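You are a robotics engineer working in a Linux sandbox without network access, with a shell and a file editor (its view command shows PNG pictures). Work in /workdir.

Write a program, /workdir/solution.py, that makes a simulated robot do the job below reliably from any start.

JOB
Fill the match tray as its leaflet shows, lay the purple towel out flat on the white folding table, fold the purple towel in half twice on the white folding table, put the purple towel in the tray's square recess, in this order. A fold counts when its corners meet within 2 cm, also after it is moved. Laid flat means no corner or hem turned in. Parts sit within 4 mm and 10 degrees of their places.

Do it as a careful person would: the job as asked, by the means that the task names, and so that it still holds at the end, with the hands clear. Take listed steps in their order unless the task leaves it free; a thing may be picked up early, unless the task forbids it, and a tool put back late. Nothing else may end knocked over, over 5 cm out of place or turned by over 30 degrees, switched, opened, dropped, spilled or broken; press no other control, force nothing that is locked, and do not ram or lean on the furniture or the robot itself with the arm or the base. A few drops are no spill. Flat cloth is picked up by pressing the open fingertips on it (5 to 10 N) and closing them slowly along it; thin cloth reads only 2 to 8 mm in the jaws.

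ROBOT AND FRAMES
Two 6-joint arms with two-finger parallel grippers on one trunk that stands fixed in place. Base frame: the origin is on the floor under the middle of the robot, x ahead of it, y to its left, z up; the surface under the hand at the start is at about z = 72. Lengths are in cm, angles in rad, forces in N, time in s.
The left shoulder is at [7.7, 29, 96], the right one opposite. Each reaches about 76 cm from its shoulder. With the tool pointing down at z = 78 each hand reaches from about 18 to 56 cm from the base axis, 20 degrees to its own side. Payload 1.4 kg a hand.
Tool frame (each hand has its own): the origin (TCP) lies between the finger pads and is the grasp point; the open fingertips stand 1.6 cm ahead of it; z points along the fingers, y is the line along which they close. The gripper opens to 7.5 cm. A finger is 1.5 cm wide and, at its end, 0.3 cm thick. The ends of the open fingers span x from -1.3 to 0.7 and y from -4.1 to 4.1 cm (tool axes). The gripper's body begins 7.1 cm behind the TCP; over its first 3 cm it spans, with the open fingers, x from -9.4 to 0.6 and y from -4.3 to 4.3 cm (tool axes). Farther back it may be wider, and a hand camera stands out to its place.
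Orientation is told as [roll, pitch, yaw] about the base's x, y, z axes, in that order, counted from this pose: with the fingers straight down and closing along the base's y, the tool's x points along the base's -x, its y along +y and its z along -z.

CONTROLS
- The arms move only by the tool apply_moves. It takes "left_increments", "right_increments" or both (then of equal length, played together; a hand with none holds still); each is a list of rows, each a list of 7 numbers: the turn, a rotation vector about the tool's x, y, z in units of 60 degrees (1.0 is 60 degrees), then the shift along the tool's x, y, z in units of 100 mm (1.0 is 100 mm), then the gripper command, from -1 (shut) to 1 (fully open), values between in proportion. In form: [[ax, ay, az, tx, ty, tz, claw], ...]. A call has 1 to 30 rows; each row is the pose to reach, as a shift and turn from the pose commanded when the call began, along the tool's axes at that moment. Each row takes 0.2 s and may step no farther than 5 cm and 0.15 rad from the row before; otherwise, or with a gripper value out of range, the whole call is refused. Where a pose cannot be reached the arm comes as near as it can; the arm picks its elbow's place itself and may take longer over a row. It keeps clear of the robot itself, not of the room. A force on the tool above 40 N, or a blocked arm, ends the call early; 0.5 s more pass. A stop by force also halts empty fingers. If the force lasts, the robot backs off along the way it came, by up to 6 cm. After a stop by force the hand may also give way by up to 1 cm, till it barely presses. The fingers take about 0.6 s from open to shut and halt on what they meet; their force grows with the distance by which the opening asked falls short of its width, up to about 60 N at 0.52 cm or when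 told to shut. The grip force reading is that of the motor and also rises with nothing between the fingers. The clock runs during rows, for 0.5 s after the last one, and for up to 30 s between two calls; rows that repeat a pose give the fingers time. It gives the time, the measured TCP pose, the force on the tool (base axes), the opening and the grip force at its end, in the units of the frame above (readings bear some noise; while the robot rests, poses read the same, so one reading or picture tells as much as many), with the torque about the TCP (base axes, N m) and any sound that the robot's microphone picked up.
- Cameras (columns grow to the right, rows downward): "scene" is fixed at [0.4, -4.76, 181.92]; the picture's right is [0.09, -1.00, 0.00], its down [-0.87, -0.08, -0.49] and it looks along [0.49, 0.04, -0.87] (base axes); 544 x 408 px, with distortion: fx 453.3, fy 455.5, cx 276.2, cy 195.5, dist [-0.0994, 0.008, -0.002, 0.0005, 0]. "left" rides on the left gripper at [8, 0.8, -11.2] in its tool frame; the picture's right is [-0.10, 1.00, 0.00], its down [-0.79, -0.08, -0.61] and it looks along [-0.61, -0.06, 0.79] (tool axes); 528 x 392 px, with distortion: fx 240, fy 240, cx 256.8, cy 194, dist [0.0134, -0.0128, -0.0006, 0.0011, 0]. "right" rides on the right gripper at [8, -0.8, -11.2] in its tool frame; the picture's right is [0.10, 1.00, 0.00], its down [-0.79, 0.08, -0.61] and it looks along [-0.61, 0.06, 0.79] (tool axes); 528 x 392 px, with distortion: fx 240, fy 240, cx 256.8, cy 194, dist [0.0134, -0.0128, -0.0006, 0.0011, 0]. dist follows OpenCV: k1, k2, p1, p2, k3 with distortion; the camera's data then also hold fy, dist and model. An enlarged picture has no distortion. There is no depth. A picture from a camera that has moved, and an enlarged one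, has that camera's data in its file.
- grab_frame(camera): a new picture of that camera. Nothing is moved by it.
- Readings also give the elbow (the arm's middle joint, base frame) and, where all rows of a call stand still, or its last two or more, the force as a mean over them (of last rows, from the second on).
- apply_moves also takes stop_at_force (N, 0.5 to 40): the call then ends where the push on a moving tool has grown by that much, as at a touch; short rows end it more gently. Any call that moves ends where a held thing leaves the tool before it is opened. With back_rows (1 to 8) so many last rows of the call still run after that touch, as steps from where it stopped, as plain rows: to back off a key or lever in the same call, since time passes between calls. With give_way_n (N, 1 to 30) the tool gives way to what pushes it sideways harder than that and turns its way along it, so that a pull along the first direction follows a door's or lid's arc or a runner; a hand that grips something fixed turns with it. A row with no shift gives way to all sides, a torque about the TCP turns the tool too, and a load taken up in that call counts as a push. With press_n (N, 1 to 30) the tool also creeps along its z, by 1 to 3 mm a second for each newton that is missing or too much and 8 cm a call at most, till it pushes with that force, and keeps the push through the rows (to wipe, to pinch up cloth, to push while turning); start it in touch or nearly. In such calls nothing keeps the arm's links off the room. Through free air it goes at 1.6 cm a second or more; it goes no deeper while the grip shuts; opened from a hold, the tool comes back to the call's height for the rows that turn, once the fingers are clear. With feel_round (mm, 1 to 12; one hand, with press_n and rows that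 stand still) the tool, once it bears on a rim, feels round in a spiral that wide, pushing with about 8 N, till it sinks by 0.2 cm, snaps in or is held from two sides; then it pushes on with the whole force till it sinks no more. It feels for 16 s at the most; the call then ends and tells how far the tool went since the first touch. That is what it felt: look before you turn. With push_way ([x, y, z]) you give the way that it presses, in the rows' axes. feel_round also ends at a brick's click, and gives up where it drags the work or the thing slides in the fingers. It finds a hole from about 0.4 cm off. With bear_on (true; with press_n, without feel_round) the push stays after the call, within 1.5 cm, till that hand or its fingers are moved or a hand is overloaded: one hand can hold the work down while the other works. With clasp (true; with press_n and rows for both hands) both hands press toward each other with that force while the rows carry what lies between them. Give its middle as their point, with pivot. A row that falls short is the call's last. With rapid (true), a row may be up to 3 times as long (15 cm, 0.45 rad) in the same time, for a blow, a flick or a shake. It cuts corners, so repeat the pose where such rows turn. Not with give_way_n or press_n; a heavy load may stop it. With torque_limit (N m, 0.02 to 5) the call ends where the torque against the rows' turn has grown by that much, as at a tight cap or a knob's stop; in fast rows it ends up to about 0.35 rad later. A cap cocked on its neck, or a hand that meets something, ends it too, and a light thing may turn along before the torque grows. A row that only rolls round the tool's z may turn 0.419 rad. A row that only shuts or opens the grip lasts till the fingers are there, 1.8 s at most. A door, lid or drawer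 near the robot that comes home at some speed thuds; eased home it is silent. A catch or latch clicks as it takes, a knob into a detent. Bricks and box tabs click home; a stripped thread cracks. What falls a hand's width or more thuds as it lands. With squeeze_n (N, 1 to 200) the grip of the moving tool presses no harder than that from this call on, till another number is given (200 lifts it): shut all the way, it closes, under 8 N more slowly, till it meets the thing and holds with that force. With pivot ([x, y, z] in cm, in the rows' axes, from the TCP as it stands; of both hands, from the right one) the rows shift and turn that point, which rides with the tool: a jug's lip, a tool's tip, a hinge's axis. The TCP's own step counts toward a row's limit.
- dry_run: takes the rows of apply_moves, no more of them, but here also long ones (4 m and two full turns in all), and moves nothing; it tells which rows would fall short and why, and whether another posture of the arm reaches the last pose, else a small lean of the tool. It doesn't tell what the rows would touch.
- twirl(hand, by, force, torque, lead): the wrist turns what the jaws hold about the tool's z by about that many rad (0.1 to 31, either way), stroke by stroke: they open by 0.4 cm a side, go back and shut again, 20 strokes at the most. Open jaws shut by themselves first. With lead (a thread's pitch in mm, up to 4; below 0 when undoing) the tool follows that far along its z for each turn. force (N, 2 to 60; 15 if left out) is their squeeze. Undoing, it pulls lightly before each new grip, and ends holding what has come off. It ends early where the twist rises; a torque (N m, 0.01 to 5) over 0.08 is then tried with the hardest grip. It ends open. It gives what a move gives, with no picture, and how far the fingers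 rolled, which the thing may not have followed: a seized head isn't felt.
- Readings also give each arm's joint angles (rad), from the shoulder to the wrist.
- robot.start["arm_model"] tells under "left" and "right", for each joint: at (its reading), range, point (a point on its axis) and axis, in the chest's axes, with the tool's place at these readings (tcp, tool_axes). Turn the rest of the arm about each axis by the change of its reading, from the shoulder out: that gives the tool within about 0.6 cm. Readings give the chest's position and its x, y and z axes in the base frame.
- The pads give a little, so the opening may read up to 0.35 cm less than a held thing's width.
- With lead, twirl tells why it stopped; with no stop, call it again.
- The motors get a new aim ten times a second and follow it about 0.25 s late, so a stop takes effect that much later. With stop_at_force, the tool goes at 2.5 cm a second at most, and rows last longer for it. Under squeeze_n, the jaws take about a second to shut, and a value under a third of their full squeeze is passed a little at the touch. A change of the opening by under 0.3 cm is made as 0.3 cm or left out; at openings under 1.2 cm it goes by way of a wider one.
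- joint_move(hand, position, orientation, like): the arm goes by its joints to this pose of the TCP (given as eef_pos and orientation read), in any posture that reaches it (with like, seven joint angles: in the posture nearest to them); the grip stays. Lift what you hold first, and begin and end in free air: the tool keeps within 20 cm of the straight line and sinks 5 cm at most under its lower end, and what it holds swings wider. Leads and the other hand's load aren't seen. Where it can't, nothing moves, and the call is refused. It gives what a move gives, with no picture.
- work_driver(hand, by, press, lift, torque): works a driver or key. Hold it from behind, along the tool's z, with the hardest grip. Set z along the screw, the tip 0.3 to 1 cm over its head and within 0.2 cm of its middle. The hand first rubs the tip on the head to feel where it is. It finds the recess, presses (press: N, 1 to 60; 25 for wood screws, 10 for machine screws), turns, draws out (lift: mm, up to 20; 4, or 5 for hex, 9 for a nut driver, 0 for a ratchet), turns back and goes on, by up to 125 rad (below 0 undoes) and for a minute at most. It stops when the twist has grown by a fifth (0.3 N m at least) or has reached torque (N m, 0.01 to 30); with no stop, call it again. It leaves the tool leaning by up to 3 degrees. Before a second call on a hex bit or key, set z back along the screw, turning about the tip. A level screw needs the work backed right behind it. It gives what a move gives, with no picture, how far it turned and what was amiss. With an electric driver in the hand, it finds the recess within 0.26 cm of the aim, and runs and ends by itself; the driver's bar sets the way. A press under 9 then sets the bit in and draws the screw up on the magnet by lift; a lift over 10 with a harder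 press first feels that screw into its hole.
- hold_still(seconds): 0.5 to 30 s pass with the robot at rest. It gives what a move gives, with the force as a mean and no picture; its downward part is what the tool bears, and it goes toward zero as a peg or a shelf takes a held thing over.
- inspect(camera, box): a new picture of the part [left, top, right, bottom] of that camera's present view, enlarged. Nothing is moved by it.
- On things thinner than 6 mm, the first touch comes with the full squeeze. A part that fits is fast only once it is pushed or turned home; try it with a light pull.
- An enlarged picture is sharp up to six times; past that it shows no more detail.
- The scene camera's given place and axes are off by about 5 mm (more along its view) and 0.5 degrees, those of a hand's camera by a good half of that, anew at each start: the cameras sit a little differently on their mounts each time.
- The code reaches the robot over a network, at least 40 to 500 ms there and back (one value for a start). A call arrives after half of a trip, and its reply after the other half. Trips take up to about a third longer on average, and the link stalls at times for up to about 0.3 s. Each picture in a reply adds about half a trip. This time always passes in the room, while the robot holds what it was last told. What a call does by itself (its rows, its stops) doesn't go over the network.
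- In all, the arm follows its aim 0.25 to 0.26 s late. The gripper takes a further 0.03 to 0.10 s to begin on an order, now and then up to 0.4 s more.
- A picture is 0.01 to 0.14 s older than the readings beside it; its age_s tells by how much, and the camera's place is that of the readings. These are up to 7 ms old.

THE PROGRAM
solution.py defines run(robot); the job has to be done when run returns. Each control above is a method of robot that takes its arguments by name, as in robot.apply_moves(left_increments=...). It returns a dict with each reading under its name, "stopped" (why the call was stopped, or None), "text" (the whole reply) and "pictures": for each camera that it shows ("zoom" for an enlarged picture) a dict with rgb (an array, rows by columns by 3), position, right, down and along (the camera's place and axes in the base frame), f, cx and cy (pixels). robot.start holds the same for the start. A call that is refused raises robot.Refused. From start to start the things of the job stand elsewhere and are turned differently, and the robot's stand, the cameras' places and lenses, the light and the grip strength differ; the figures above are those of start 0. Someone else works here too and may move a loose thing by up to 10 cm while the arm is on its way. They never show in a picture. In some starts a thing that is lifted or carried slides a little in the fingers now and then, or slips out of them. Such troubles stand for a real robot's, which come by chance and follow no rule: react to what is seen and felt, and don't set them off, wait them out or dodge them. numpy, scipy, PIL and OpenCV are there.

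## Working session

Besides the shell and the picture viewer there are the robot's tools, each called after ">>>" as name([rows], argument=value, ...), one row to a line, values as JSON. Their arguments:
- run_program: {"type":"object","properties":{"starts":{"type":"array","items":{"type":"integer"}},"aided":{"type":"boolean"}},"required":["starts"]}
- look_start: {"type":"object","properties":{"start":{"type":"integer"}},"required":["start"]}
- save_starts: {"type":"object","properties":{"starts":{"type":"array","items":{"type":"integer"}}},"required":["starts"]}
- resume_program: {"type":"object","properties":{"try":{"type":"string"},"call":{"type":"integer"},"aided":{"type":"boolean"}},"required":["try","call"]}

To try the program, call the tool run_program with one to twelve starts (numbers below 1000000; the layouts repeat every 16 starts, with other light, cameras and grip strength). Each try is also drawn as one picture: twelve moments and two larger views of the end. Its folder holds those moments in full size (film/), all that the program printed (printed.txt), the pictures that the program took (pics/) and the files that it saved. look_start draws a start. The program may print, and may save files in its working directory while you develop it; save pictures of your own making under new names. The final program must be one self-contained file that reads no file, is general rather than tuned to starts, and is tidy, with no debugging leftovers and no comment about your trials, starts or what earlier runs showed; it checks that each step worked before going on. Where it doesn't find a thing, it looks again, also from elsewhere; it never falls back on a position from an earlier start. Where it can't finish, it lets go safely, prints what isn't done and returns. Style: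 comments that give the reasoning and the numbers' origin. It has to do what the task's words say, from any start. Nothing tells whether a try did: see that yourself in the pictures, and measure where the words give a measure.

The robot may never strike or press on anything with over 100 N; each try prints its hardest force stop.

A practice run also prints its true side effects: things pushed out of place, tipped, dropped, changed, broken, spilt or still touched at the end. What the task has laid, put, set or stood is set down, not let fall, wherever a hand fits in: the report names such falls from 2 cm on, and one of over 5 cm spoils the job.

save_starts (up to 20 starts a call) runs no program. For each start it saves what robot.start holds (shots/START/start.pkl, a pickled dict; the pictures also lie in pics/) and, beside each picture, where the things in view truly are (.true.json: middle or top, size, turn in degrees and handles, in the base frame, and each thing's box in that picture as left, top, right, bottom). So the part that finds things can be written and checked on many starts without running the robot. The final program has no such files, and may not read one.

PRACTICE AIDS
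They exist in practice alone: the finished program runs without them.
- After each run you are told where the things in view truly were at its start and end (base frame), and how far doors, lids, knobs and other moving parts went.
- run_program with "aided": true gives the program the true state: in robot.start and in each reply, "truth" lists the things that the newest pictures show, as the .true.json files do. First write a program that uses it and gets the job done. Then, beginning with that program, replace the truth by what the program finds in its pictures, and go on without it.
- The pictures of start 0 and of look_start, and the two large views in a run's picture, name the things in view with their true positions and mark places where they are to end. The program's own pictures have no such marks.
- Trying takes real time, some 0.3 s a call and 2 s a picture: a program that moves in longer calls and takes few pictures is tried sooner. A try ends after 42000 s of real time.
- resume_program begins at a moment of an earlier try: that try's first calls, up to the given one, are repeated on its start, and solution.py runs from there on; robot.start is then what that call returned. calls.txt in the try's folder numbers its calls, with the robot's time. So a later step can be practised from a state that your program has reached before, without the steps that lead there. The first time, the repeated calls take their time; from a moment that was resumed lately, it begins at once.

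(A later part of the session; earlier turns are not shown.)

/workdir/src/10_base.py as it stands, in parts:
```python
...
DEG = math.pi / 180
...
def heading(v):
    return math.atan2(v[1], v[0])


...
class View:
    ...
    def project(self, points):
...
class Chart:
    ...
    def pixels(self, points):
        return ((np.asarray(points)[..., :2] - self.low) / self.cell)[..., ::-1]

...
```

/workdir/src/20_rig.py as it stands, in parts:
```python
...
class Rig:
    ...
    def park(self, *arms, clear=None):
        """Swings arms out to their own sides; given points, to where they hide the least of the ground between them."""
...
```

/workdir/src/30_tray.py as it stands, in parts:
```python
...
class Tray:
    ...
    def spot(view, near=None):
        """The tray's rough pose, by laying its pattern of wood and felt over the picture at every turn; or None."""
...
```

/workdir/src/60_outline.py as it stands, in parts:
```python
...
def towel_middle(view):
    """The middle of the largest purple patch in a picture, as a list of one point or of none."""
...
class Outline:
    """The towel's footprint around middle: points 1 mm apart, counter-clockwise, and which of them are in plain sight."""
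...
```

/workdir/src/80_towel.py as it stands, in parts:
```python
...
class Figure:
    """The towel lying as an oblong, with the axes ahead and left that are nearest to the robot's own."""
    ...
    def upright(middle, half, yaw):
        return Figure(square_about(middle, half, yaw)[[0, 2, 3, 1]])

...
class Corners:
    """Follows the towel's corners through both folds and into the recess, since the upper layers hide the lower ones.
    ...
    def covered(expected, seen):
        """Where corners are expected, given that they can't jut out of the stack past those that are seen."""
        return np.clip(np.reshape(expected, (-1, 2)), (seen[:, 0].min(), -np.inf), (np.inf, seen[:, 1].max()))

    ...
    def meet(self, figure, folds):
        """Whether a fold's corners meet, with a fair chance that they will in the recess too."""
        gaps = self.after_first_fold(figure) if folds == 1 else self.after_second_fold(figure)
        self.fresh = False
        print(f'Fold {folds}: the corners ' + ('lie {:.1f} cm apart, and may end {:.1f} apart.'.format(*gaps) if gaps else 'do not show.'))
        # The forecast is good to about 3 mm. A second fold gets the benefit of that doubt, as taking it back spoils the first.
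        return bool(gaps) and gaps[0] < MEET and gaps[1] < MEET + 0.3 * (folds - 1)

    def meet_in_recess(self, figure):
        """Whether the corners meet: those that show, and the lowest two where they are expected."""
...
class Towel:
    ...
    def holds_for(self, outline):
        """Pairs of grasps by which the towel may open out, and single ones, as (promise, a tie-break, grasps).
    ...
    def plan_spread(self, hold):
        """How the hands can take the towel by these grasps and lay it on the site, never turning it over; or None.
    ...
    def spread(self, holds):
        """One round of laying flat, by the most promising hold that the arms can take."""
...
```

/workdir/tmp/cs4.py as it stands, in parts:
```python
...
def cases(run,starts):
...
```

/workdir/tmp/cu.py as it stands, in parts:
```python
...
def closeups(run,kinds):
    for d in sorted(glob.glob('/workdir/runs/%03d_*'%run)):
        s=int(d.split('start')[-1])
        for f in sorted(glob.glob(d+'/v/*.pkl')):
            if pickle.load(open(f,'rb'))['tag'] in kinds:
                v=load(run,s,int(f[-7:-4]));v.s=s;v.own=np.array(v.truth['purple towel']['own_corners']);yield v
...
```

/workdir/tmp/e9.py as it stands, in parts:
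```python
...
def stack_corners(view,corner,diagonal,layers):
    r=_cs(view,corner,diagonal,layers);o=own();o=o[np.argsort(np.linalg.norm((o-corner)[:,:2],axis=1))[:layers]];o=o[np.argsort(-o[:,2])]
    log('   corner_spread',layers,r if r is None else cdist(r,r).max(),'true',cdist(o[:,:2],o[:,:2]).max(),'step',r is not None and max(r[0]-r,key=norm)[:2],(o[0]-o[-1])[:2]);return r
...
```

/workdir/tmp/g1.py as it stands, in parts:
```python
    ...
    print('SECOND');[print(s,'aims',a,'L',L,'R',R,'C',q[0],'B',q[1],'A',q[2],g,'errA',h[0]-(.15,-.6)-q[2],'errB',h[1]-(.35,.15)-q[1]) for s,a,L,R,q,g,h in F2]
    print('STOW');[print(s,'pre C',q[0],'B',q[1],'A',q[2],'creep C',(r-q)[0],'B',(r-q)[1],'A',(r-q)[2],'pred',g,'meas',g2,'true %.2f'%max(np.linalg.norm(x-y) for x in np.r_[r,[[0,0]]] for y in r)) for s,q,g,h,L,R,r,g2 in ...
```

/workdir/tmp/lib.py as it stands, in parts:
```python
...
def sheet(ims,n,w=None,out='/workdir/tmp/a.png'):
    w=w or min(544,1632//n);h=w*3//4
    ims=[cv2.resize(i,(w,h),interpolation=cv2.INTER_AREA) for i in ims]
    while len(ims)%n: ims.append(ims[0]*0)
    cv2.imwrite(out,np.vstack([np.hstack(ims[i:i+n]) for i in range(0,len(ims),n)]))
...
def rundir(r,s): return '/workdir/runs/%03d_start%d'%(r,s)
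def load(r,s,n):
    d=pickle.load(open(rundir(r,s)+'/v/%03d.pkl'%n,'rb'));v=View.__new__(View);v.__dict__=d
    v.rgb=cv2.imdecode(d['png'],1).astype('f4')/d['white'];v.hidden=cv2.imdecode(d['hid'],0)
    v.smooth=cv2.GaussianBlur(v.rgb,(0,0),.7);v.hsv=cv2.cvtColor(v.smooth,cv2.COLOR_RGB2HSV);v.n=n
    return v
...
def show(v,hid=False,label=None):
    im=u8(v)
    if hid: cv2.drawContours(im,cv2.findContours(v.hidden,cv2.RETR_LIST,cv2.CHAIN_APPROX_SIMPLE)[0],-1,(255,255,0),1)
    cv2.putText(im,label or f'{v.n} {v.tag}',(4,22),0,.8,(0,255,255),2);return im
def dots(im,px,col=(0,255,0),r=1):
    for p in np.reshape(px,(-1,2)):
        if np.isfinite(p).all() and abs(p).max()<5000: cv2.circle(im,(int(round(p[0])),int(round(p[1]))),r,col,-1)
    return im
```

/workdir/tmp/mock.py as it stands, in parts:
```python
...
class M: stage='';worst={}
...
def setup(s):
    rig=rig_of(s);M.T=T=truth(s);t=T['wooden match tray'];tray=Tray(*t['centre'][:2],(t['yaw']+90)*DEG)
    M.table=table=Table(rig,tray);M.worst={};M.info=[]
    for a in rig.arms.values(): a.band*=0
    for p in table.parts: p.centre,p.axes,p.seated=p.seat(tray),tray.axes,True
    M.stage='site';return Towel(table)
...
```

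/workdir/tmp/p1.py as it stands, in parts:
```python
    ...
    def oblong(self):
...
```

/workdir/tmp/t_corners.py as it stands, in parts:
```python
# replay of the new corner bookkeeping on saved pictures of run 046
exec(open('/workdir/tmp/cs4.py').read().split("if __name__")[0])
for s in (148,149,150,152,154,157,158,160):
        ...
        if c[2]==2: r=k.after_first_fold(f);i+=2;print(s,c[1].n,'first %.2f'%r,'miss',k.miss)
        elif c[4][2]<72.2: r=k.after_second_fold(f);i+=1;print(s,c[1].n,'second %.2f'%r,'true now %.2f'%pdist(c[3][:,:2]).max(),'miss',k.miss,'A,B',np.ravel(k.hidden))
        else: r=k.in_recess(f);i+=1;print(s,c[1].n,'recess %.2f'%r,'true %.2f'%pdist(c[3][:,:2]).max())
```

```bash
cd /workdir && sed -n 1,200p tmp/mock.py
```

```text
# kinematic dry run of the cloth stages on every layout: mock.py "[starts]" [noise]
exec(open('/workdir/tmp/lib.py').read())
class M: stage='';worst={}
def gap2(poses): return spacing(poses)
def gap2_old(poses):
    clouds=[]
    for arm,(p,R) in poses.items():
        j=arm.skeleton(arm.joints(p,R)[0])[0];clouds.append(np.r_[np.linspace(j[1],j[2],6),j[3:4],p+gripper_points(arm,3.0)@R.T])
    r=np.where(np.arange(len(clouds[0]))<7,5.0,0.0);return (cdist(*clouds)-r-r[:,None]).min()
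def play(self,tracks,touching,options):
    n=len(next(iter(tracks.values())))
    for i in range(n):
        poses={a:a.pose[:2] for a in self.arms.values()};w=M.worst.setdefault(M.stage,[9,9,9])
        for arm,t in tracks.items():
            q,st=solve(arm.side,*t[i][:2]);p,R=arm.pose_at(q);w[0]=min(w[0],(q-LIMITS[:,0]).min(),(LIMITS[:,1]-q).min())
            w[1]=min(w[1],M.table.clearance(p+gripper_points(arm,3.0)@R.T,None,False));poses[arm]=p,R
        if norm(np.subtract(*[x[0] for x in poses.values()]))<45: w[2]=min(w[2],gap2(poses))
    for arm,t in tracks.items():
        arm.command,arm.opening=t[-1][:2],t[-1][2];arm.read=solve(arm.side,*arm.command)[0];arm.gap=max(.9,arm.opening)
Rig.play=play;Rig.renew=lambda s,a:None;Rig.look=lambda s,*a,**k:s.scene;Arm.pushing=lambda s,p,R,f:(p,R)
def bare_table(*v,**k):
    chart=Chart((10,-70),(75,80),.5);P=np.dstack([chart.xy,chart.xy[...,0]*0+72]).reshape(-1,3);u,w,_=M.table.tray.local(P).T
    k=M.T['black ball rest'];L=(P-k['centre'])@rot([0,0,k['yaw']*DEG])
    bare=(u>-20)&(u<27)&(w>11)&(w<75)&~((abs(L[:,0])<3.5)&(abs(L[:,1])<12))&(P[:,0]>19)
    return chart,cv2.distanceTransform(np.pad(bare.reshape(chart.xy.shape[:2]),1).astype('u1'),cv2.DIST_L2,5)[1:-1,1:-1]*.5
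Grasp.found_by=lambda s,*a:s;READS={1:(0,2),2:(0,2)}
Table.update_tray=lambda *a:None
def att(R): return round(hand_yaw(R)/DEG),round(math.asin(-R[2,0])/DEG)
_p=pinch;_r=release;_ps=Towel.plan_stow
def ps(s,a,f):
    r=_ps(s,a,f);M.info.append('STOW tilt %d u %.1f'%(att(r[2])[1],s.table.tray.local(r[1].rim)[0]-RECESS_U));return r
Towel.plan_stow=ps
def pinch(rig,g,ax): M.info.append(M.stage+' '+str([att(R) for R in ax.values()]).replace(' ',''));return _p(rig,g,ax)
def release(rig,g,ax): M.info.append('>'+str([att(R) for R in ax.values()]).replace(' ',''));return _r(rig,g,ax)
def setup(s):
    rig=rig_of(s);M.T=T=truth(s);t=T['wooden match tray'];tray=Tray(*t['centre'][:2],(t['yaw']+90)*DEG)
    M.table=table=Table(rig,tray);M.worst={};M.info=[]
    for a in rig.arms.values(): a.band*=0
    for p in table.parts: p.centre,p.axes,p.seated=p.seat(tray),tray.axes,True
    M.stage='site';return Towel(table)
def obl(table,corner):
    out=[round(math.degrees(math.acos(unit(table.rig.scene.c-corner)[2])))]
    for arm in sorted(table.rig.arms.values(),key=lambda arm:norm(corner-SHOULDER[arm.side])):
        pose=table.lookout(arm,corner,27,True)
        out.append(pose and round(math.degrees(math.acos(unit(pose[0]+pose[1]@arm.eye-corner)[2]))))
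    return out
if __name__=='__main__':
  rs=np.random.RandomState(1);noise=float(sys.argv[2]) if len(sys.argv)>2 else 0
  for s in eval(sys.argv[1]):
    t0=time.time();tw=setup(s);rig=tw.rig;S=tw.site;tray=tw.table.tray;out=[]
    if noise: S=Figure.upright(S.middle+np.r_[rs.randn(2)*noise,0],TOWEL/2,heading(S.ahead)+rs.randn()*3*DEG*noise)
    try:
        for i in 1,-1:
            M.stage='spread%d'%i;tw.middle=S.middle;tw.spread([(1,0,[S.hem(i,1),S.hem(i,-1)])]);rig.park(*tw.hands)
        M.stage='fold1';tw.folds=0;out.append(tw.fold(S))
        c=S.corners;mid={j:(c[1,j]+c[-1,j])/2 for j in(1,-1)};H=Figure(np.array([c[-1,-1],mid[-1],mid[1],c[-1,1]]))
        out.append([obl(tw.table,k) for k in (c[-1,1],c[-1,-1],tray.point(RECESS_U-6.5,6.5,TRAY_FLOOR))])
        rig.park(*tw.hands);M.stage='fold2';tw.folds=1;out.append(tw.fold(H))
        Q=Figure(np.array([c[-1,1],mid[1],S.middle,(c[-1,-1]+c[-1,1])/2]));rig.park(*tw.hands);M.stage='stow';tw.stow(Q)
    except (Trouble,Mishap) as e: out.append(repr(e))
    print(s,'tray',tray.centre[:2],round(tray.yaw/DEG),'site',S.middle[:2],round(heading(S.ahead)/DEG),out,'%.0fs'%(time.time()-t0),M.info[-1:], np.round(M.worst.get('stow',[]),2))
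```

```bash
cd /workdir && cat > tmp/t_lift.py <<'EOF'
exec(open('/workdir/tmp/mock.py').read().split("if __name__")[0])
ims=[];tw=setup(177%16);tw.as_found=False
print('site',tw.site.middle,heading(tw.site.ahead)/DEG)
for n in range(60,140):
    try: v=load(47,177,n)
    except Exception as e: break
    if v.c[2]<150: continue
    found=towel_middle(v)
    if not found: continue
    v.hidden=tw.table.covered(v,tw.table.parts)|v.hidden
    o=Outline([v],found[0],28,1)
    if o.oblong() is not None and o.area>600: continue
    tw.middle=found[0];tw.tried=[];t0=time.process_time()
    holds=sorted(tw.holds_for(o),reverse=True)
    k,plan=next(((k,p) for k,(*_,h) in enumerate(holds) if (p:=tw.plan_spread(h))),(None,None))
    if not plan: print(n,'no plan');continue
    M.worst={};M.stage='s';M.info=[]
    tw.rig.park(*tw.hands);tw.spread(holds);tw.rig.park(*tw.hands)
    print(n,'area %.0f'%o.area,'k',k,'promise %.2f'%holds[k][0],[a.side for a in plan[3]],'from',[g.spot[:2] for g in plan[3].values()],'to',[g.spot[:2] for g in plan[4].values()],M.info,np.round(M.worst['s'],2),'%.1fs'%(time.process_time()-t0))
    im=show(v,label=str(n))
    for g in plan[3].values(): dots(im,v.pixels(g.spot) if hasattr(v,'pixels') else v.project(g.spot),(0,255,0),3)
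    for g in plan[4].values(): dots(im,v.pixels(g.spot) if hasattr(v,'pixels') else v.project(g.spot),(0,0,255),3)
    ims.append(im)
sheet(ims[:12],4)
EOF
python3 tmp/t_lift.py
```

```text
site [40.  9. 72.] 0.0
60 area 205 k 0 promise 0.09 ['left'] from [array([61.89,  5.38])] to [array([50.2,  9. ])] ['s [(9,36)]', '>[(-90,31)]'] [0.41 5.05 9.  ] 0.8s
61 area 204 k 3 promise 0.20 ['left'] from [array([62.24,  5.31])] to [array([50.2,  9. ])] ['s [(10,36)]', '>[(-90,31)]'] [0.41 4.75 9.  ] 3.1s
65 area 427 k 0 promise 0.45 ['left', 'right'] from [array([50.63, 17.07]), array([49.85,  0.98])] to [array([50.2 , 16.06]), array([50.2 , -0.06])] ['s [(-86,25),(78,25)]', '>[(-90,25),(90,25)]'] [0.17 5.94 3.16] 1.8s
66 area 432 k 0 promise 0.95 ['left', 'right'] from [array([50.79, 17.28]), array([49.99,  0.43])] to [array([50.2 , 16.44]), array([50.2 , -0.44])] ['s [(-87,10),(79,31)]', '>[(-90,10),(90,31)]'] [0.16 4.96 3.05] 1.9s
77 area 331 k 0 promise 0.30 ['left', 'right'] from [array([30.49, 18.35]), array([29.86,  2.58])] to [array([29.8 , 16.89]), array([29.8 ,  1.11])] ['s [(-97,25),(-269,25)]', '>[(-90,25),(90,25)]'] [0.03 6.1  3.17] 4.5s
78 area 338 k 0 promise 0.55 ['left', 'right'] from [array([30.5 , 18.49]), array([29.82,  1.96])] to [array([29.8 , 17.27]), array([29.8 ,  0.73])] ['s [(-95,10),(89,31)]', '>[(-90,10),(90,31)]'] [0.03 6.1  2.95] 4.5s
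86 area 180 k 9 promise 0.03 ['left'] from [array([37.37, 14.  ])] to [array([50.2,  9. ])] ['s [(-92,10)]', '>[(-90,10)]'] [0.2  8.58 9.  ] 47.9s
87 area 183 k 1 promise 0.20 ['left'] from [array([30.19, 13.11])] to [array([29.8,  9. ])] ['s [(-91,10)]', '>[(-90,10)]'] [0.03 6.1  9.  ] 6.7s
91 area 226 k 1 promise 0.08 ['left'] from [array([30.12,  0.68])] to [array([29.8,  9. ])] ['s [(-86,10)]', '>[(-90,10)]'] [0.03 6.1  9.  ] 8.2s
92 area 230 k 0 promise 0.28 ['left', 'right'] from [array([28.68, 14.74]), array([30.03,  0.11])] to [array([29.01, 17.3 ]), array([29.8 ,  2.63])] ['s [(10,-7),(-267,25)]', '>[(45,-7),(90,25)]'] [0.03 2.22 3.98] 3.9s
98 area 227 k 1 promise 0.08 ['left', 'right'] from [array([28.08, 13.99]), array([31.96,  0.17])] to [array([29.01, 16.96]), array([29.8 ,  2.63])] ['s [(43,-7),(-256,18)]', '>[(35,-7),(90,18)]'] [0.03 2.25 2.73] 9.8s
99 area 232 k 1 promise 0.24 ['left', 'right'] from [array([28.1 , 13.94]), array([31.92, -0.25])] to [array([29.01, 17.22]), array([29.8 ,  2.54])] ['s [(40,-7),(-257,18)]', '>[(45,-15),(90,18)]'] [0.03 2.12 3.31] 9.9s
103 area 228 k 0 promise 0.05 ['left'] from [array([40.93,  5.75])] to [array([50.2,  9. ])] ['s [(23,10)]', '>[(-90,10)]'] [0.2  8.58 9.  ] 1.7s
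104 area 232 k 0 promise 0.16 ['left'] from [array([41.17,  5.83])] to [array([50.2,  9. ])] ['s [(24,10)]', '>[(-90,10)]'] [0.2  8.58 9.  ] 1.7s
110 area 227 k 2 promise 0.04 ['left'] from [array([40.91,  5.76])] to [array([50.2,  9. ])] ['s [(23,10)]', '>[(-90,10)]'] [0.2  8.58 9.  ] 13.2s
114 area 227 k 1 promise 0.03 ['left', 'right'] from [array([32.85,  0.36]), array([46.2 , -4.92])] to [array([29.01, 16.72]), array([29.8 ,  2.37])] ['s [(-42,36),(30,10)]', '>[(-125,25),(-50,-7)]'] [0.01 1.98 2.74] 12.8s
115 area 230 k 1 promise 0.13 ['left'] from [array([50.2 ,  0.25])] to [array([50.2,  9. ])] ['s [(-28,18)]', '>[(-90,18)]'] [0.36 8.58 9.  ] 5.8s
119 area 234 k 1 promise 0.04 ['left', 'right'] from [array([24.62, 23.33]), array([28.88,  8.6 ])] to [array([29.01, 17.21]), array([29.8 ,  1.89])] ['s [(72,-15),(-251,18)]', '>[(85,-15),(90,25)]'] [0.03 2.64 2.96] 8.4s
120 area 239 k 1 promise 0.10 ['left'] from [array([35.68,  9.84])] to [array([50.2,  9. ])] ['s [(-78,10)]', '>[(-90,10)]'] [0.2  8.58 9.  ] 8.3s
124 area 245 k 1 promise 0.03 ['left', 'right'] from [array([31.61, 20.42]), array([44.24, 11.55])] to [array([29.01, 16.72]), array([29.01,  1.28])] ['s [(-48,31),(10,25)]', '>[(-125,25),(-45,-7)]'] [0.01 2.14 2.93] 7.0s
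125 area 251 k 0 promise 0.16 ['left', 'right'] from [array([31.5, 19.9]), array([43.32, 12.66])] to [array([29.01, 16.8 ]), array([29.8 ,  2.96])] ['s [(-57,41),(-248,31)]', '>[(-115,36),(70,31)]'] [0.01 3.31 2.52] 5.9s
131 area 237 k 0 promise 0.04 ['left', 'right'] from [array([29.65, 15.89]), array([29.13, -0.44])] to [array([29.01, 17.17]), array([29.01,  0.83])] ['s [(6,2),(-210,18)]', '>[(45,2),(-225,18)]'] [0.03 1.63 4.7 ] 2.8s
132 area 241 k 1 promise 0.06 ['left', 'right'] from [array([28.81, 14.89]), array([29.57,  1.01])] to [array([29.01, 16.49]), array([29.8,  2.6])] ['s [(-99,25),(80,36)]', '>[(-125,25),(90,36)]'] [0.01 3.72 2.47] 12.8s
139 area 294 k 0 promise 0.05 ['left', 'right'] from [array([41.53, 11.64]), array([30.94, -3.67])] to [array([50.99, 18.3 ]), array([50.99, -0.3 ])] ['s [(-67,10),(-68,10)]', '>[(-45,10),(55,25)]'] [0.07 3.67 2.66] 3.6s
```

View /workdir/tmp/a.png

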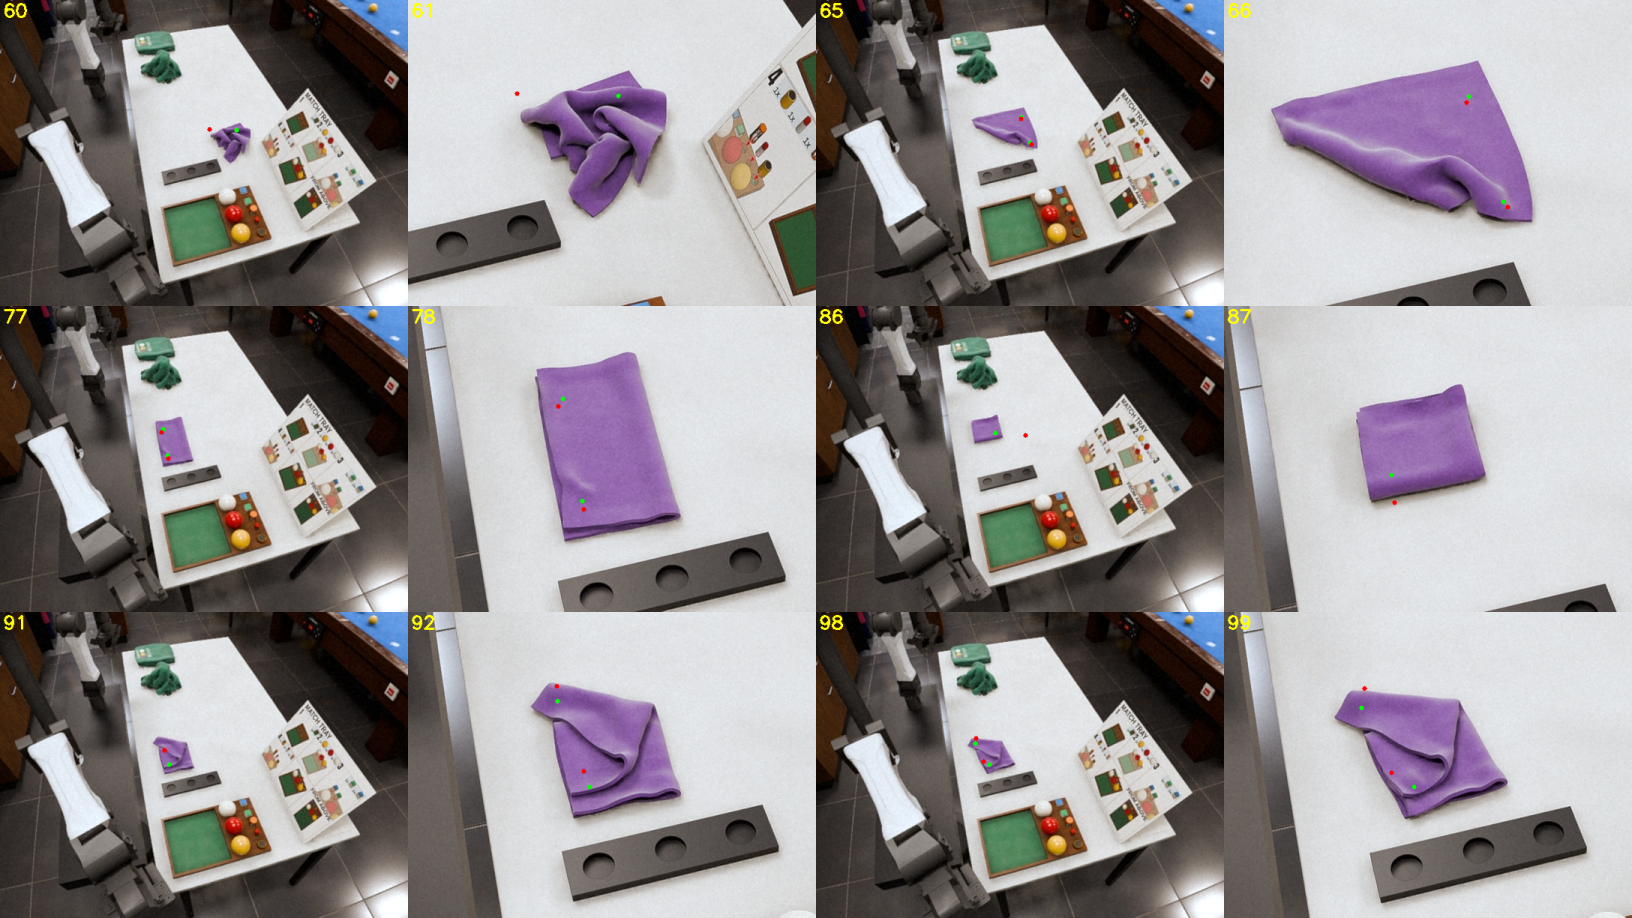

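```bash
cd /workdir && cat src/50_fill.py | sed -n 330,580p
```

```text
    rig.grip({arm: 0.0}, 2, squeeze_n=SQUEEZE)
    if not holding(arm, part) or rig.move({arm: arm.path((p + 0.4 * hover, R), step=1.0)}) or not holding(arm, part):
        let_go(rig, arm, opening, hover)
        return None
    return hold


def holding(arm, part):
    """Whether the jaws are as far apart as the part is wide; the pads give by up to 3.5 mm."""
    return 2 * part.half - 0.5 < arm.gap < 2 * part.half * (1.42 if part.square else 1) + 0.3


def let_go(rig, arm, opening, step):
    rig.grip({arm: opening})
    p, R, _ = arm.pose
    rig.move({arm: arm.path((p + step, R), step=1.6)})
    rig.renew(arm)


def upright(part, hold, R, axes):
    """The tool's axes, turned a little so that the held part stands upright and, if square, square to these axes."""
    if part.ball:
        return R
    R = rot(np.cross(R @ hold[1][:, 2], UP)) @ R
    if part.square:
        R = rot([0, 0, wrap(heading(axes[:, 0]) - heading(R @ hold[1][:, 0]), math.pi / 2)]) @ R
    return R


def sight_seat(table, arm, part, hold):
    """Where a held part's pocket is, as this hand sees it in one enlarged picture: its mouth and its axes."""
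    mouth = at(part.seat(table.tray), TRAY_TOP)
    p, R, _ = arm.pose
    part.centre, part.axes = p + R @ hold[0], R @ hold[1]
    view = table.rig.look(arm, [mouth, part.centre], 5.0)
    fitted = table.measure_tray(view, [part]) or view
    # The part too was placed by where its ray met a level plane, so an error in the hand's height cancels.
    return view.on_plane(fitted.project(mouth), TRAY_TOP), view.R @ fitted.R.T @ table.tray.axes


def seat_ball(table, arm, part, hold, R):
    """Lowers a ball into its hole, where it has 2 cm of room and centres itself. Returns whether it got there."""
    p = part.seat(table.tray) - R @ hold[0]
    return not table.rig.move({arm: arm.path((p + 2 * UP, R), step=2.0) + glide((p + 2 * UP, R, 0), (p, R, 0), 0.5)})


def seat_in_pocket(table, arm, part, hold, R, miss):
    """Puts a held part into its pocket; miss (cm) shifts the first touch. Returns whether it reached the floor.

    A pocket is only 1 mm wider on each side, less than the joints' friction lets the arm aim. So the part leans, dips
    its low edge in well clear of the wall, is pushed against that wall, which lines it up, and is righted as it sinks.
    The pushes are 2 to 4 N: more than the joints' friction, less than what would slide the tray.
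    """
    rig = table.rig
    mouth, axes = at(part.seat(table.tray), TRAY_TOP), table.tray.axes
    low = best_lean(table, arm, part, part.seat(table.tray), R, gripper_points(arm, arm.gap + 0.9))[2]
    aside, foot = np.cross(UP, low), hold[0] - part.height / 2 * hold[1][:, 2]
    start = (miss[0] - 0.65) * low + miss[1] * aside

    def pose(place, lean):
        """The tool's pose with the middle of the part's foot at that place."""
        leaning = rot(lean * aside) @ upright(part, hold, R, axes)
        return place - leaning @ foot, leaning

    def where():
        return arm.pose[0] + arm.pose[1] @ foot

    def push(step, lean, *forces):
        """Moves the foot on by a step, if nothing holds it, with these forces (toward the low side, aside, down)."""
        goal = pose(where() + step, lean)
        rig.move({arm: arm.path(*[arm.pushing(*goal, np.array([low, aside, -UP]).T @ force) for force in forces],
                                step=0.6, rows=2)}, touching=True)
        return where()[2] - TRAY_TOP

    if rig.move({arm: arm.path(pose(mouth + start + 1.5 * UP, LEAN), step=1.6, rows=2)}):
        return False
    mouth, axes = sight_seat(table, arm, part, hold)
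    rig.move({arm: arm.path(pose(mouth + start + 0.8 * UP, LEAN), pose(mouth + start + 0.1 * UP, LEAN), step=0.4, rows=2)},
             touching=True)
    touch = where()[2] - TRAY_TOP
    for _ in range(3):
        before, touch = touch, push(-0.1 * UP, LEAN, (0, 0, 1.5))
        if touch > before - 0.2:
            break
    push(0.5 * low, LEAN, (1.0, 0, 2.5), (2.5, 0, 2.5))
    if (where() - mouth) @ low < 0:     # friction has held it short of the wall
        push(0.3 * low, LEAN, (3.5, 0, 1.5))
    push(0.2 * low, LEAN, (2.5, 2, 2.5), (2.5, -2, 2.5), (2.5, 0, 2.5))
    if norm((where() - mouth)[:2]) > 1.1:
        return False
    height = push(-0.3 * UP, 0.0, (1.5, 0, 3))
    for _ in range(3):
        before = height
        if height > TRAY_FLOOR - TRAY_TOP + 0.15:
            height = push(-0.2 * UP, 0.0, (0, 2, 3.5), (-2, 0, 3.5), (0, -2, 3.5), (2, 0, 3.5), (0, 0, 4))
        if height > before - 0.15:
            break
    # The floor is 1.4 cm under the rim. A part that has slid in the jaws still shows that drop after its first touch;
    # but so does one that has turned in them, and a picture has to tell which it is.
    seated = height < -0.9 or height < touch - 1.05 and check_seated(table, rig.look(arm, [mouth], 6.0), part)
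    if seated:
        push(0 * UP, 0.0, (0, 0, 1))
    return seated


def check_seated(table, view, part):
    """Whether a picture shows a part in its seat. In a pocket, a part that leans or stands proud shows its top elsewhere."""
    part.centre, part.axes = part.seat(table.tray), table.tray.axes
    fitted = table.measure_tray(view, [part]) or view
    fitted.hidden = view.hidden
    if part.ball:
        centre, _, quality = part.fit(fitted, part.centre, part.axes, [0.5, 0.5, 0.05], [0, 0, 0], (0.5, 0.3, 0.15))
        part.seated = quality > 0.35 and norm((centre - part.centre)[:2]) < 0.6
    else:
        half, _, height, _ = part.prisms[0]
        top = at(part.centre, TRAY_FLOOR + height)
        rim = oblong(top, (half, half), 0.25, table.tray.yaw) if part.square else ring(top, half, 36)
        shift, quality = fit_edges(lambda x: (fitted, [rim[0] + at(x, 0), *rim[1:]]), np.zeros(2), np.full(2, 0.3),
                                   (0.25, 0.15, 0.1), lambda inner, outer, _: np.linalg.norm(inner - outer, axis=-1))
        coloured = sample(part.tint(view), fitted.project(ring(top, 0.7 * half, 12)[0])).mean() > 0.5
        part.seated = coloured and quality > 0.33 and norm(shift) < 0.35
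    return part.seated


def set_down(table, arm, part, hold, centre, R):
    """Stands a held part on the table."""
    rig = table.rig
    R = upright(part, hold, R, R @ hold[1])
    p = centre - R @ hold[0]
    rig.go(arm, p + 2 * UP, R)
    rig.move({arm: arm.path((p - 0.1 * UP, R), step=0.5)}, touching=True)
    part.centre, part.axes = arm.pose[0] + arm.pose[1] @ hold[0], rot([0, 0, heading(R @ hold[1][:, 0])])
    let_go(rig, arm, min(OPEN, arm.gap + 1.4), hover_for(part, R))


def plan_standing(table, part):
    """How to stand a fallen part up again: (arm, the hand's pose to take it, its pose to set it down), or None.

    The hand takes it across, near its top, and tilts as far as the table allows at both ends, by 80 degrees or more.
    Where no arm can do that, the part is first laid down with its top toward the robot.
    """
    def roomy(arm, p, R):
        shape = gripper_points(arm, 2 * part.half + 1.6)
        body = p + shape @ R.T
        return (min(arm.slack(p, R), arm.slack(p + hover_for(part, R), R)) > 0.03
                and min(table.clearance(body, part, False), table.clearance(body[shape[:, 2] < -4], part) - 0.5) > 0.4)

    # Each move is the hand's tilt before and after, in degrees, and whether it heads for the part's top (1) or foot.
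    moves = (45, -39, -1), (-30, 50, 1), (8, 8, 1), (8, 8, -1), (22, 22, 1), (22, 22, -1)
    tops = (part.axes[:, 2], -part.axes[:, 2])[:1 + (part.name == 'timer')]    # the timer may stand on either end
    places = sorted(free_places(table, part)[:120], key=lambda place: -min(7, sample(table.room, table.chart.pixels(place))))
    for (tilt, after, sense), arm, top in itertools.product(moves, table.rig.arms.values(), tops):
        R = attitude(heading(sense * top), tilt * DEG)
        p = at(part.centre + (part.height / 2 - 1.3) * top, TABLE + 0.1) - R @ pad(R)
        for place, turn in itertools.product(places[::3] if roomy(arm, p, R) else [], range(0, 360, 15)):
            last = attitude(turn * DEG, after * DEG)
            goal = (at(place, part.centre[2]) if tilt == after else place) - last @ R.T @ (part.centre - p)
            if (tilt != after or sense * math.cos(turn * DEG) < -0.2) and roomy(arm, goal, last):
                return arm, (p, R), (goal, last)
    return None


def stand_up(table, part, arm, take, put):
    """Carries out such a plan. Fingers and part touch the table lightly, which also rights the part by the last degrees."""
    def visit(p, R, opening):
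        hover = hover_for(part, R)
        rig.move({arm: arm.path((p + 0.3 * hover, R), step=1.3)})
        rig.settle(arm, p + 0.3 * hover, R)
        rig.move({arm: arm.path((p, R), arm.pushing(p, R, -1.5 * UP), step=0.4, rows=2)}, touching=True)
        rig.grip({arm: opening}, 2, squeeze_n=SQUEEZE)
        rig.move({arm: arm.path((p + hover, R), step=1.0)}, touching=True)

    rig, wide = table.rig, 2 * part.half + 1.6
    if not rig.go(arm, take[0] + hover_for(part, take[1]), take[1], wide):
        visit(*take, 0.0)
        rig.go(arm, put[0] + hover_for(part, put[1]), put[1])
        if holding(arm, part):
            visit(*put, wide)
    part.centre, part.likeness = None, 0.0


def fetch(table, part):
    """One attempt to bring a part nearer to its seat. Returns False if there is none to make."""
    for _ in range(2):
        if part.centre is None:
            table.search([part])
        if part.centre is None:
            part.refuted.clear()
    if part.centre is None:
        return False
    if part.axes[2, 2] < 0.5:
        move = plan_standing(table, part)
        if move:
            stand_up(table, part, *move)
    elif move := plan(table, part):
        carry_part(table, part, *move[1:])
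    return bool(move)


def carry_part(table, part, arm, R_take, R_put, place):
    """Picks a part up and seats it or, given a place, stands it there. One that won't go in is put back."""
    rig = table.rig
    hold = take_part(table, arm, part, R_take)
    if hold is None:
        return
    if place is not None:
        set_down(table, arm, part, hold, place, R_put)
        return
    origin = part.centre
    try:
        for miss in (0, 0), (-0.5, 0.25), (0.45, -0.25), (0, 0):
            rig.go(arm, at(hand_for(part, part.seat(table.tray), R_put), 85.0), R_put)
            if not holding(arm, part):
                break
            p, R, _ = arm.pose
            part.centre, part.axes = p + R @ hold[0], R @ hold[1]
            table.update_tray(arm, [part])
            if seat_ball(table, arm, part, hold, R_put) if part.ball else seat_in_pocket(table, arm, part, hold, R_put, miss):
                let_go(rig, arm, min(OPEN, arm.gap + 1.0), 1.2 * hover_for(part, R_put))
                seat = part.seat(table.tray)
                for view in itertools.chain([rig.look(arm, [seat], 6.0)], table.views_of(seat, 30, 12)):
                    if check_seated(table, view, part):
                        break
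                break
    finally:
        if arm.opening == 0 and holding(arm, part):
            set_down(table, arm, part, hold, origin, R_take)
        elif not part.seated:
            part.centre, part.likeness = None, 0.0


def fill_tray(table):
    """Goes through the leaflet's steps. Within a step, a part that its neighbour shuts in waits for that neighbour."""
    table.search(table.parts)
    for step in table.parts[:3], table.parts[3:5], table.parts[5:]:
        impasses = 0
        for _ in range(6 * len(step)):
            if all(part.seated for part in step) or impasses > 2:
                break
            if not any(fetch(table, part) for part in step if not part.seated):
                # Something may have been mistaken or moved since, so all that is still on the table is looked for anew.
                impasses += 1
                loose = [part for part in table.parts if not part.seated]
                for part in loose:
                    part.centre, part.likeness = None, 0.0
                table.search(loose)
        for part in step:
            if not part.seated:
                raise Trouble(f'the {part.name} is not in its place')
```

```bash
cd /workdir && cat > tmp/t_corners2.py <<'EOF'
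exec(open('/workdir/tmp/cs4.py').read().split("if __name__")[0])
for run,starts in (46,(148,149,150,152,154,157,158,160)),(47,(176,177,179,180,181,182,183,184,185,186,187,188,189,190,191)):
  for s in starts:
    if not glob.glob(rundir(run,s)+'/v/*.pkl'): continue
    try: C=list(cases(run,(s,)))
    except Exception as e: print(s,repr(e));continue
    k=Corners(None);i=0
    while i<len(C):
        def sight(f,j,n,it=iter(C[i:])):
            c=next(it,None);return c and stack_corners(c[1],c[4],c[5],n)
        k.sight=sight;c=C[i]
        f=Figure.upright(np.zeros(3),6,heading(c[5])-3*math.pi/4)
        print(s,c[1].n,end=' ')
        if c[2]==2: k.fresh=True;r=k.meet(f,1);i+=2;print('      ',r,'lead %.2f'%k.lead)
        elif c[4][2]<72.2: r=k.meet(f,2);i+=1;print('      ',r,'true now %.2f'%pdist(c[3][:,:2]).max())
        else: r=k.meet_in_recess(f);i+=1;print('      ',r,'true %.2f'%pdist(c[3][:,:2]).max())
EOF
timeout 550 python3 tmp/t_corners2.py 2>&1 | paste - - | cut -c1-150
```

```text
148 80 Fold 1: the corners lie 2.0 cm apart, and may end 1.5 apart.	       False lead 0.12
148 96 Fold 1: the corners lie 2.1 cm apart, and may end 1.7 apart.	       False lead 0.37
148 112 Fold 1: the corners lie 1.1 cm apart, and may end 1.5 apart.	       True lead 0.27
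148 122 Fold 2: the corners lie 1.4 cm apart, and may end 2.3 apart.	       False true now 1.33
149 84 Fold 1: the corners lie 1.0 cm apart, and may end 1.4 apart.	       True lead -0.27
149 93 Fold 2: the corners lie 1.4 cm apart, and may end 1.9 apart.	       True true now 1.20
149 102 In the recess the corners lie 1.8 cm apart.	       True true 1.75
150 95 Fold 1: the corners lie 2.8 cm apart, and may end 2.0 apart.	       False lead -0.13
150 104 Fold 2: the corners lie 2.9 cm apart, and may end 2.9 apart.	       False true now 1.82
150 113 In the recess the corners lie 3.0 cm apart.	       False true 2.09
152 82 Fold 1: the corners lie 1.5 cm apart, and may end 1.1 apart.	       True lead -0.08
152 91 Fold 2: the corners lie 1.4 cm apart, and may end 1.8 apart.	       True true now 1.33
152 100 In the recess the corners lie 1.7 cm apart.	       True true 1.40
154 75 Fold 1: the corners lie 0.8 cm apart, and may end 1.5 apart.	       True lead -0.33
154 84 Fold 2: the corners lie 1.0 cm apart, and may end 1.8 apart.	       True true now 1.25
154 93 In the recess the corners lie 2.0 cm apart.	       False true 2.53
157 74 Fold 1: the corners lie 0.7 cm apart, and may end 2.3 apart.	       False lead -0.41
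157 83 Fold 2: the corners lie 1.3 cm apart, and may end 1.9 apart.	       True true now 1.33
157 92 In the recess the corners lie 2.1 cm apart.	       False true 2.10
158 86 Fold 1: the corners lie 1.6 cm apart, and may end 2.1 apart.	       False lead -0.46
158 108 Fold 1: the corners lie 1.9 cm apart, and may end 2.4 apart.	       False lead -0.84
158 117 Fold 2: the corners lie 2.4 cm apart, and may end 2.4 apart.	       False true now 2.16
158 126 In the recess the corners lie 2.4 cm apart.	       False true 3.08
160 109 Fold 1: the corners lie 2.8 cm apart, and may end 1.0 apart.	       False lead 0.01
160 127 Fold 1: the corners lie 1.1 cm apart, and may end 1.4 apart.	       True lead 0.11
176 88 Fold 1: the corners lie 1.0 cm apart, and may end 1.5 apart.	       True lead -0.50
176 97 Fold 2: the corners lie 1.4 cm apart, and may end 1.9 apart.	       True true now 1.50
176 106 In the recess the corners lie 2.5 cm apart.	       False true 2.41
176 111 Fold 1: the corners lie 1.8 cm apart, and may end 3.1 apart.	       False lead -0.74
176 127 Fold 1: the corners lie 1.9 cm apart, and may end 2.0 apart.	       False lead -0.80
176 143 Fold 1: the corners lie 1.1 cm apart, and may end 1.5 apart.	       True lead -1.15
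176 152 Fold 2: the corners lie 1.2 cm apart, and may end 1.8 apart.	       True true now 1.25
176 157 Fold 1: the corners lie 0.9 cm apart, and may end 2.0 apart.	       False lead -1.55
176 173 Fold 1: the corners lie 1.1 cm apart, and may end 1.5 apart.	       True lead -1.55
176 182 Fold 2: the corners lie 1.1 cm apart, and may end 1.2 apart.	       True true now 1.17
176 191 In the recess the corners lie 3.1 cm apart.	       False true 2.77
176 198 Fold 1: the corners lie 2.2 cm apart, and may end 3.4 apart.	       False lead -1.87
177 79 Fold 1: the corners lie 1.0 cm apart, and may end 1.5 apart.	       True lead -0.34
177 88 Fold 2: the corners lie 1.7 cm apart, and may end 2.2 apart.	       True true now 1.58
179 77 Fold 1: the corners lie 1.7 cm apart, and may end 1.7 apart.	       True lead -0.39
179 87 Fold 2: the corners lie 1.9 cm apart, and may end 2.2 apart.	       True true now 1.77
179 93 Fold 1: the corners lie 1.4 cm apart, and may end 2.0 apart.	       False lead -0.70
179 110 Fold 1: the corners lie 1.6 cm apart, and may end 2.1 apart.	       False lead -1.11
179 127 Fold 1: the corners lie 1.8 cm apart, and may end 1.1 apart.	       True lead -0.93
179 137 Fold 2: the corners lie 1.3 cm apart, and may end 1.5 apart.	       True true now 1.30
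179 142 Fold 2: the corners lie 1.3 cm apart, and may end 1.5 apart.	       True true now 1.30
179 151 In the recess the corners lie 2.2 cm apart.	       False true 2.24
179 157 Fold 1: the corners lie 0.6 cm apart, and may end 2.2 apart.	       False lead -1.17
180 82 Fold 1: the corners lie 1.3 cm apart, and may end 1.5 apart.	       True lead -0.07
180 91 Fold 2: the corners lie 1.3 cm apart, and may end 1.4 apart.	       True true now 1.25
180 100 In the recess the corners lie 1.5 cm apart.	       True true 1.46
181 82 Fold 1: the corners lie 0.6 cm apart, and may end 1.6 apart.	       True lead -0.20
181 91 Fold 2: the corners lie 1.4 cm apart, and may end 1.5 apart.	       True true now 1.30
181 100 In the recess the corners lie 1.5 cm apart.	       True true 1.58
183 87 Fold 1: the corners lie 1.1 cm apart, and may end 1.3 apart.	       True lead -0.21
183 96 Fold 2: the corners lie 1.5 cm apart, and may end 1.9 apart.	       True true now 1.51
183 101 Fold 1: the corners lie 0.7 cm apart, and may end 1.6 apart.	       True lead -0.38
183 110 Fold 2: the corners lie 1.3 cm apart, and may end 1.8 apart.	       True true now 1.43
183 119 In the recess the corners lie 1.9 cm apart.	       True true 2.06
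183 126 Fold 1: the corners lie 2.4 cm apart, and may end 3.6 apart.	       False lead -0.84
183 142 Fold 1: the corners lie 1.7 cm apart, and may end 1.8 apart.	       True lead -0.89
183 158 Fold 1: the corners lie 1.7 cm apart, and may end 1.3 apart.	       True lead -0.65
183 167 Fold 2: the corners lie 1.6 cm apart, and may end 1.7 apart.	       True true now 1.53
183 176 In the recess the corners lie 1.6 cm apart.	       True true 1.49
185 99 Fold 1: the corners lie 0.8 cm apart, and may end 1.5 apart.	       True lead -0.11
185 108 Fold 2: the corners lie 1.0 cm apart, and may end 1.3 apart.	       True true now 1.20
185 113 Fold 2: the corners lie 1.3 cm apart, and may end 1.7 apart.	       True true now 1.41
185 122 In the recess the corners lie 1.7 cm apart.	       True true 1.46
187 126 Fold 1: the corners lie 0.3 cm apart, and may end 1.8 apart.	       True lead -0.25
187 135 Fold 2: the corners lie 1.7 cm apart, and may end 1.9 apart.	       True true now 1.43
187 144 In the recess the corners lie 2.1 cm apart.	       False true 1.99
187 149 Fold 1: the corners lie 1.7 cm apart, and may end 2.9 apart.	       False lead -0.42
188 97 Fold 1: the corners lie 0.6 cm apart, and may end 1.6 apart.	       True lead -0.25
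188 106 Fold 2: the corners lie 1.1 cm apart, and may end 1.4 apart.	       True true now 1.20
188 115 In the recess the corners lie 1.9 cm apart.	       True true 1.57
189 79 Fold 1: the corners lie 0.5 cm apart, and may end 1.7 apart.	       True lead -0.31
189 88 Fold 2: the corners lie 1.6 cm apart, and may end 2.0 apart.	       True true now 1.49
189 93 Fold 1: the corners lie 0.4 cm apart, and may end 2.1 apart.	       False lead -0.54
189 109 Fold 1: the corners lie 1.8 cm apart, and may end 1.7 apart.	       True lead -0.63
189 118 Fold 2: the corners lie 1.1 cm apart, and may end 1.7 apart.	       True true now 1.00
189 127 In the recess the corners lie 2.0 cm apart.	       False true 1.97
189 132 Fold 1: the corners lie 0.8 cm apart, and may end 2.0 apart.	       False lead -0.58
189 148 Fold 1: the corners lie 1.9 cm apart, and may end 2.5 apart.	       False lead -1.01
189 169 Fold 1: the corners lie 1.3 cm apart, and may end 1.8 apart.	       True lead -1.26
189 178 Fold 2: the corners lie 1.4 cm apart, and may end 1.9 apart.	       True true now 1.49
189 183 Fold 1: the corners lie 1.4 cm apart, and may end 1.9 apart.	       True lead -1.56
189 192 Fold 2: the corners lie 1.5 cm apart, and may end 1.9 apart.	       True true now 1.35
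189 201 In the recess the corners lie 2.1 cm apart.	       False true 1.70
190 112 Fold 1: the corners lie 1.3 cm apart, and may end 1.9 apart.	       True lead -0.33
190 121 Fold 2: the corners lie 1.4 cm apart, and may end 1.7 apart.	       True true now 1.43
190 126 Fold 2: the corners lie 1.8 cm apart, and may end 2.2 apart.	       False true now 1.77
190 131 Fold 1: the corners lie 1.2 cm apart, and may end 1.9 apart.	       False lead -0.52
190 147 Fold 1: the corners lie 0.9 cm apart, and may end 1.6 apart.	       True lead -0.41
190 156 Fold 2: the corners lie 1.4 cm apart, and may end 1.7 apart.	       True true now 1.40
190 165 In the recess the corners lie 1.8 cm apart.	       True true 1.80
191 83 Fold 1: the corners lie 0.7 cm apart, and may end 1.9 apart.	       True lead -0.38
191 99 Fold 1: the corners lie 0.8 cm apart, and may end 1.5 apart.	       True lead -0.44
191 108 Fold 2: the corners lie 1.4 cm apart, and may end 1.9 apart.	       True true now 1.30
191 113 Fold 1: the corners lie 0.7 cm apart, and may end 1.7 apart.	       True lead -0.37
191 122 Fold 2: the corners lie 1.1 cm apart, and may end 1.5 apart.	       True true now 1.20
191 131 In the recess the corners lie 1.6 cm apart.	       True true 1.65
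```

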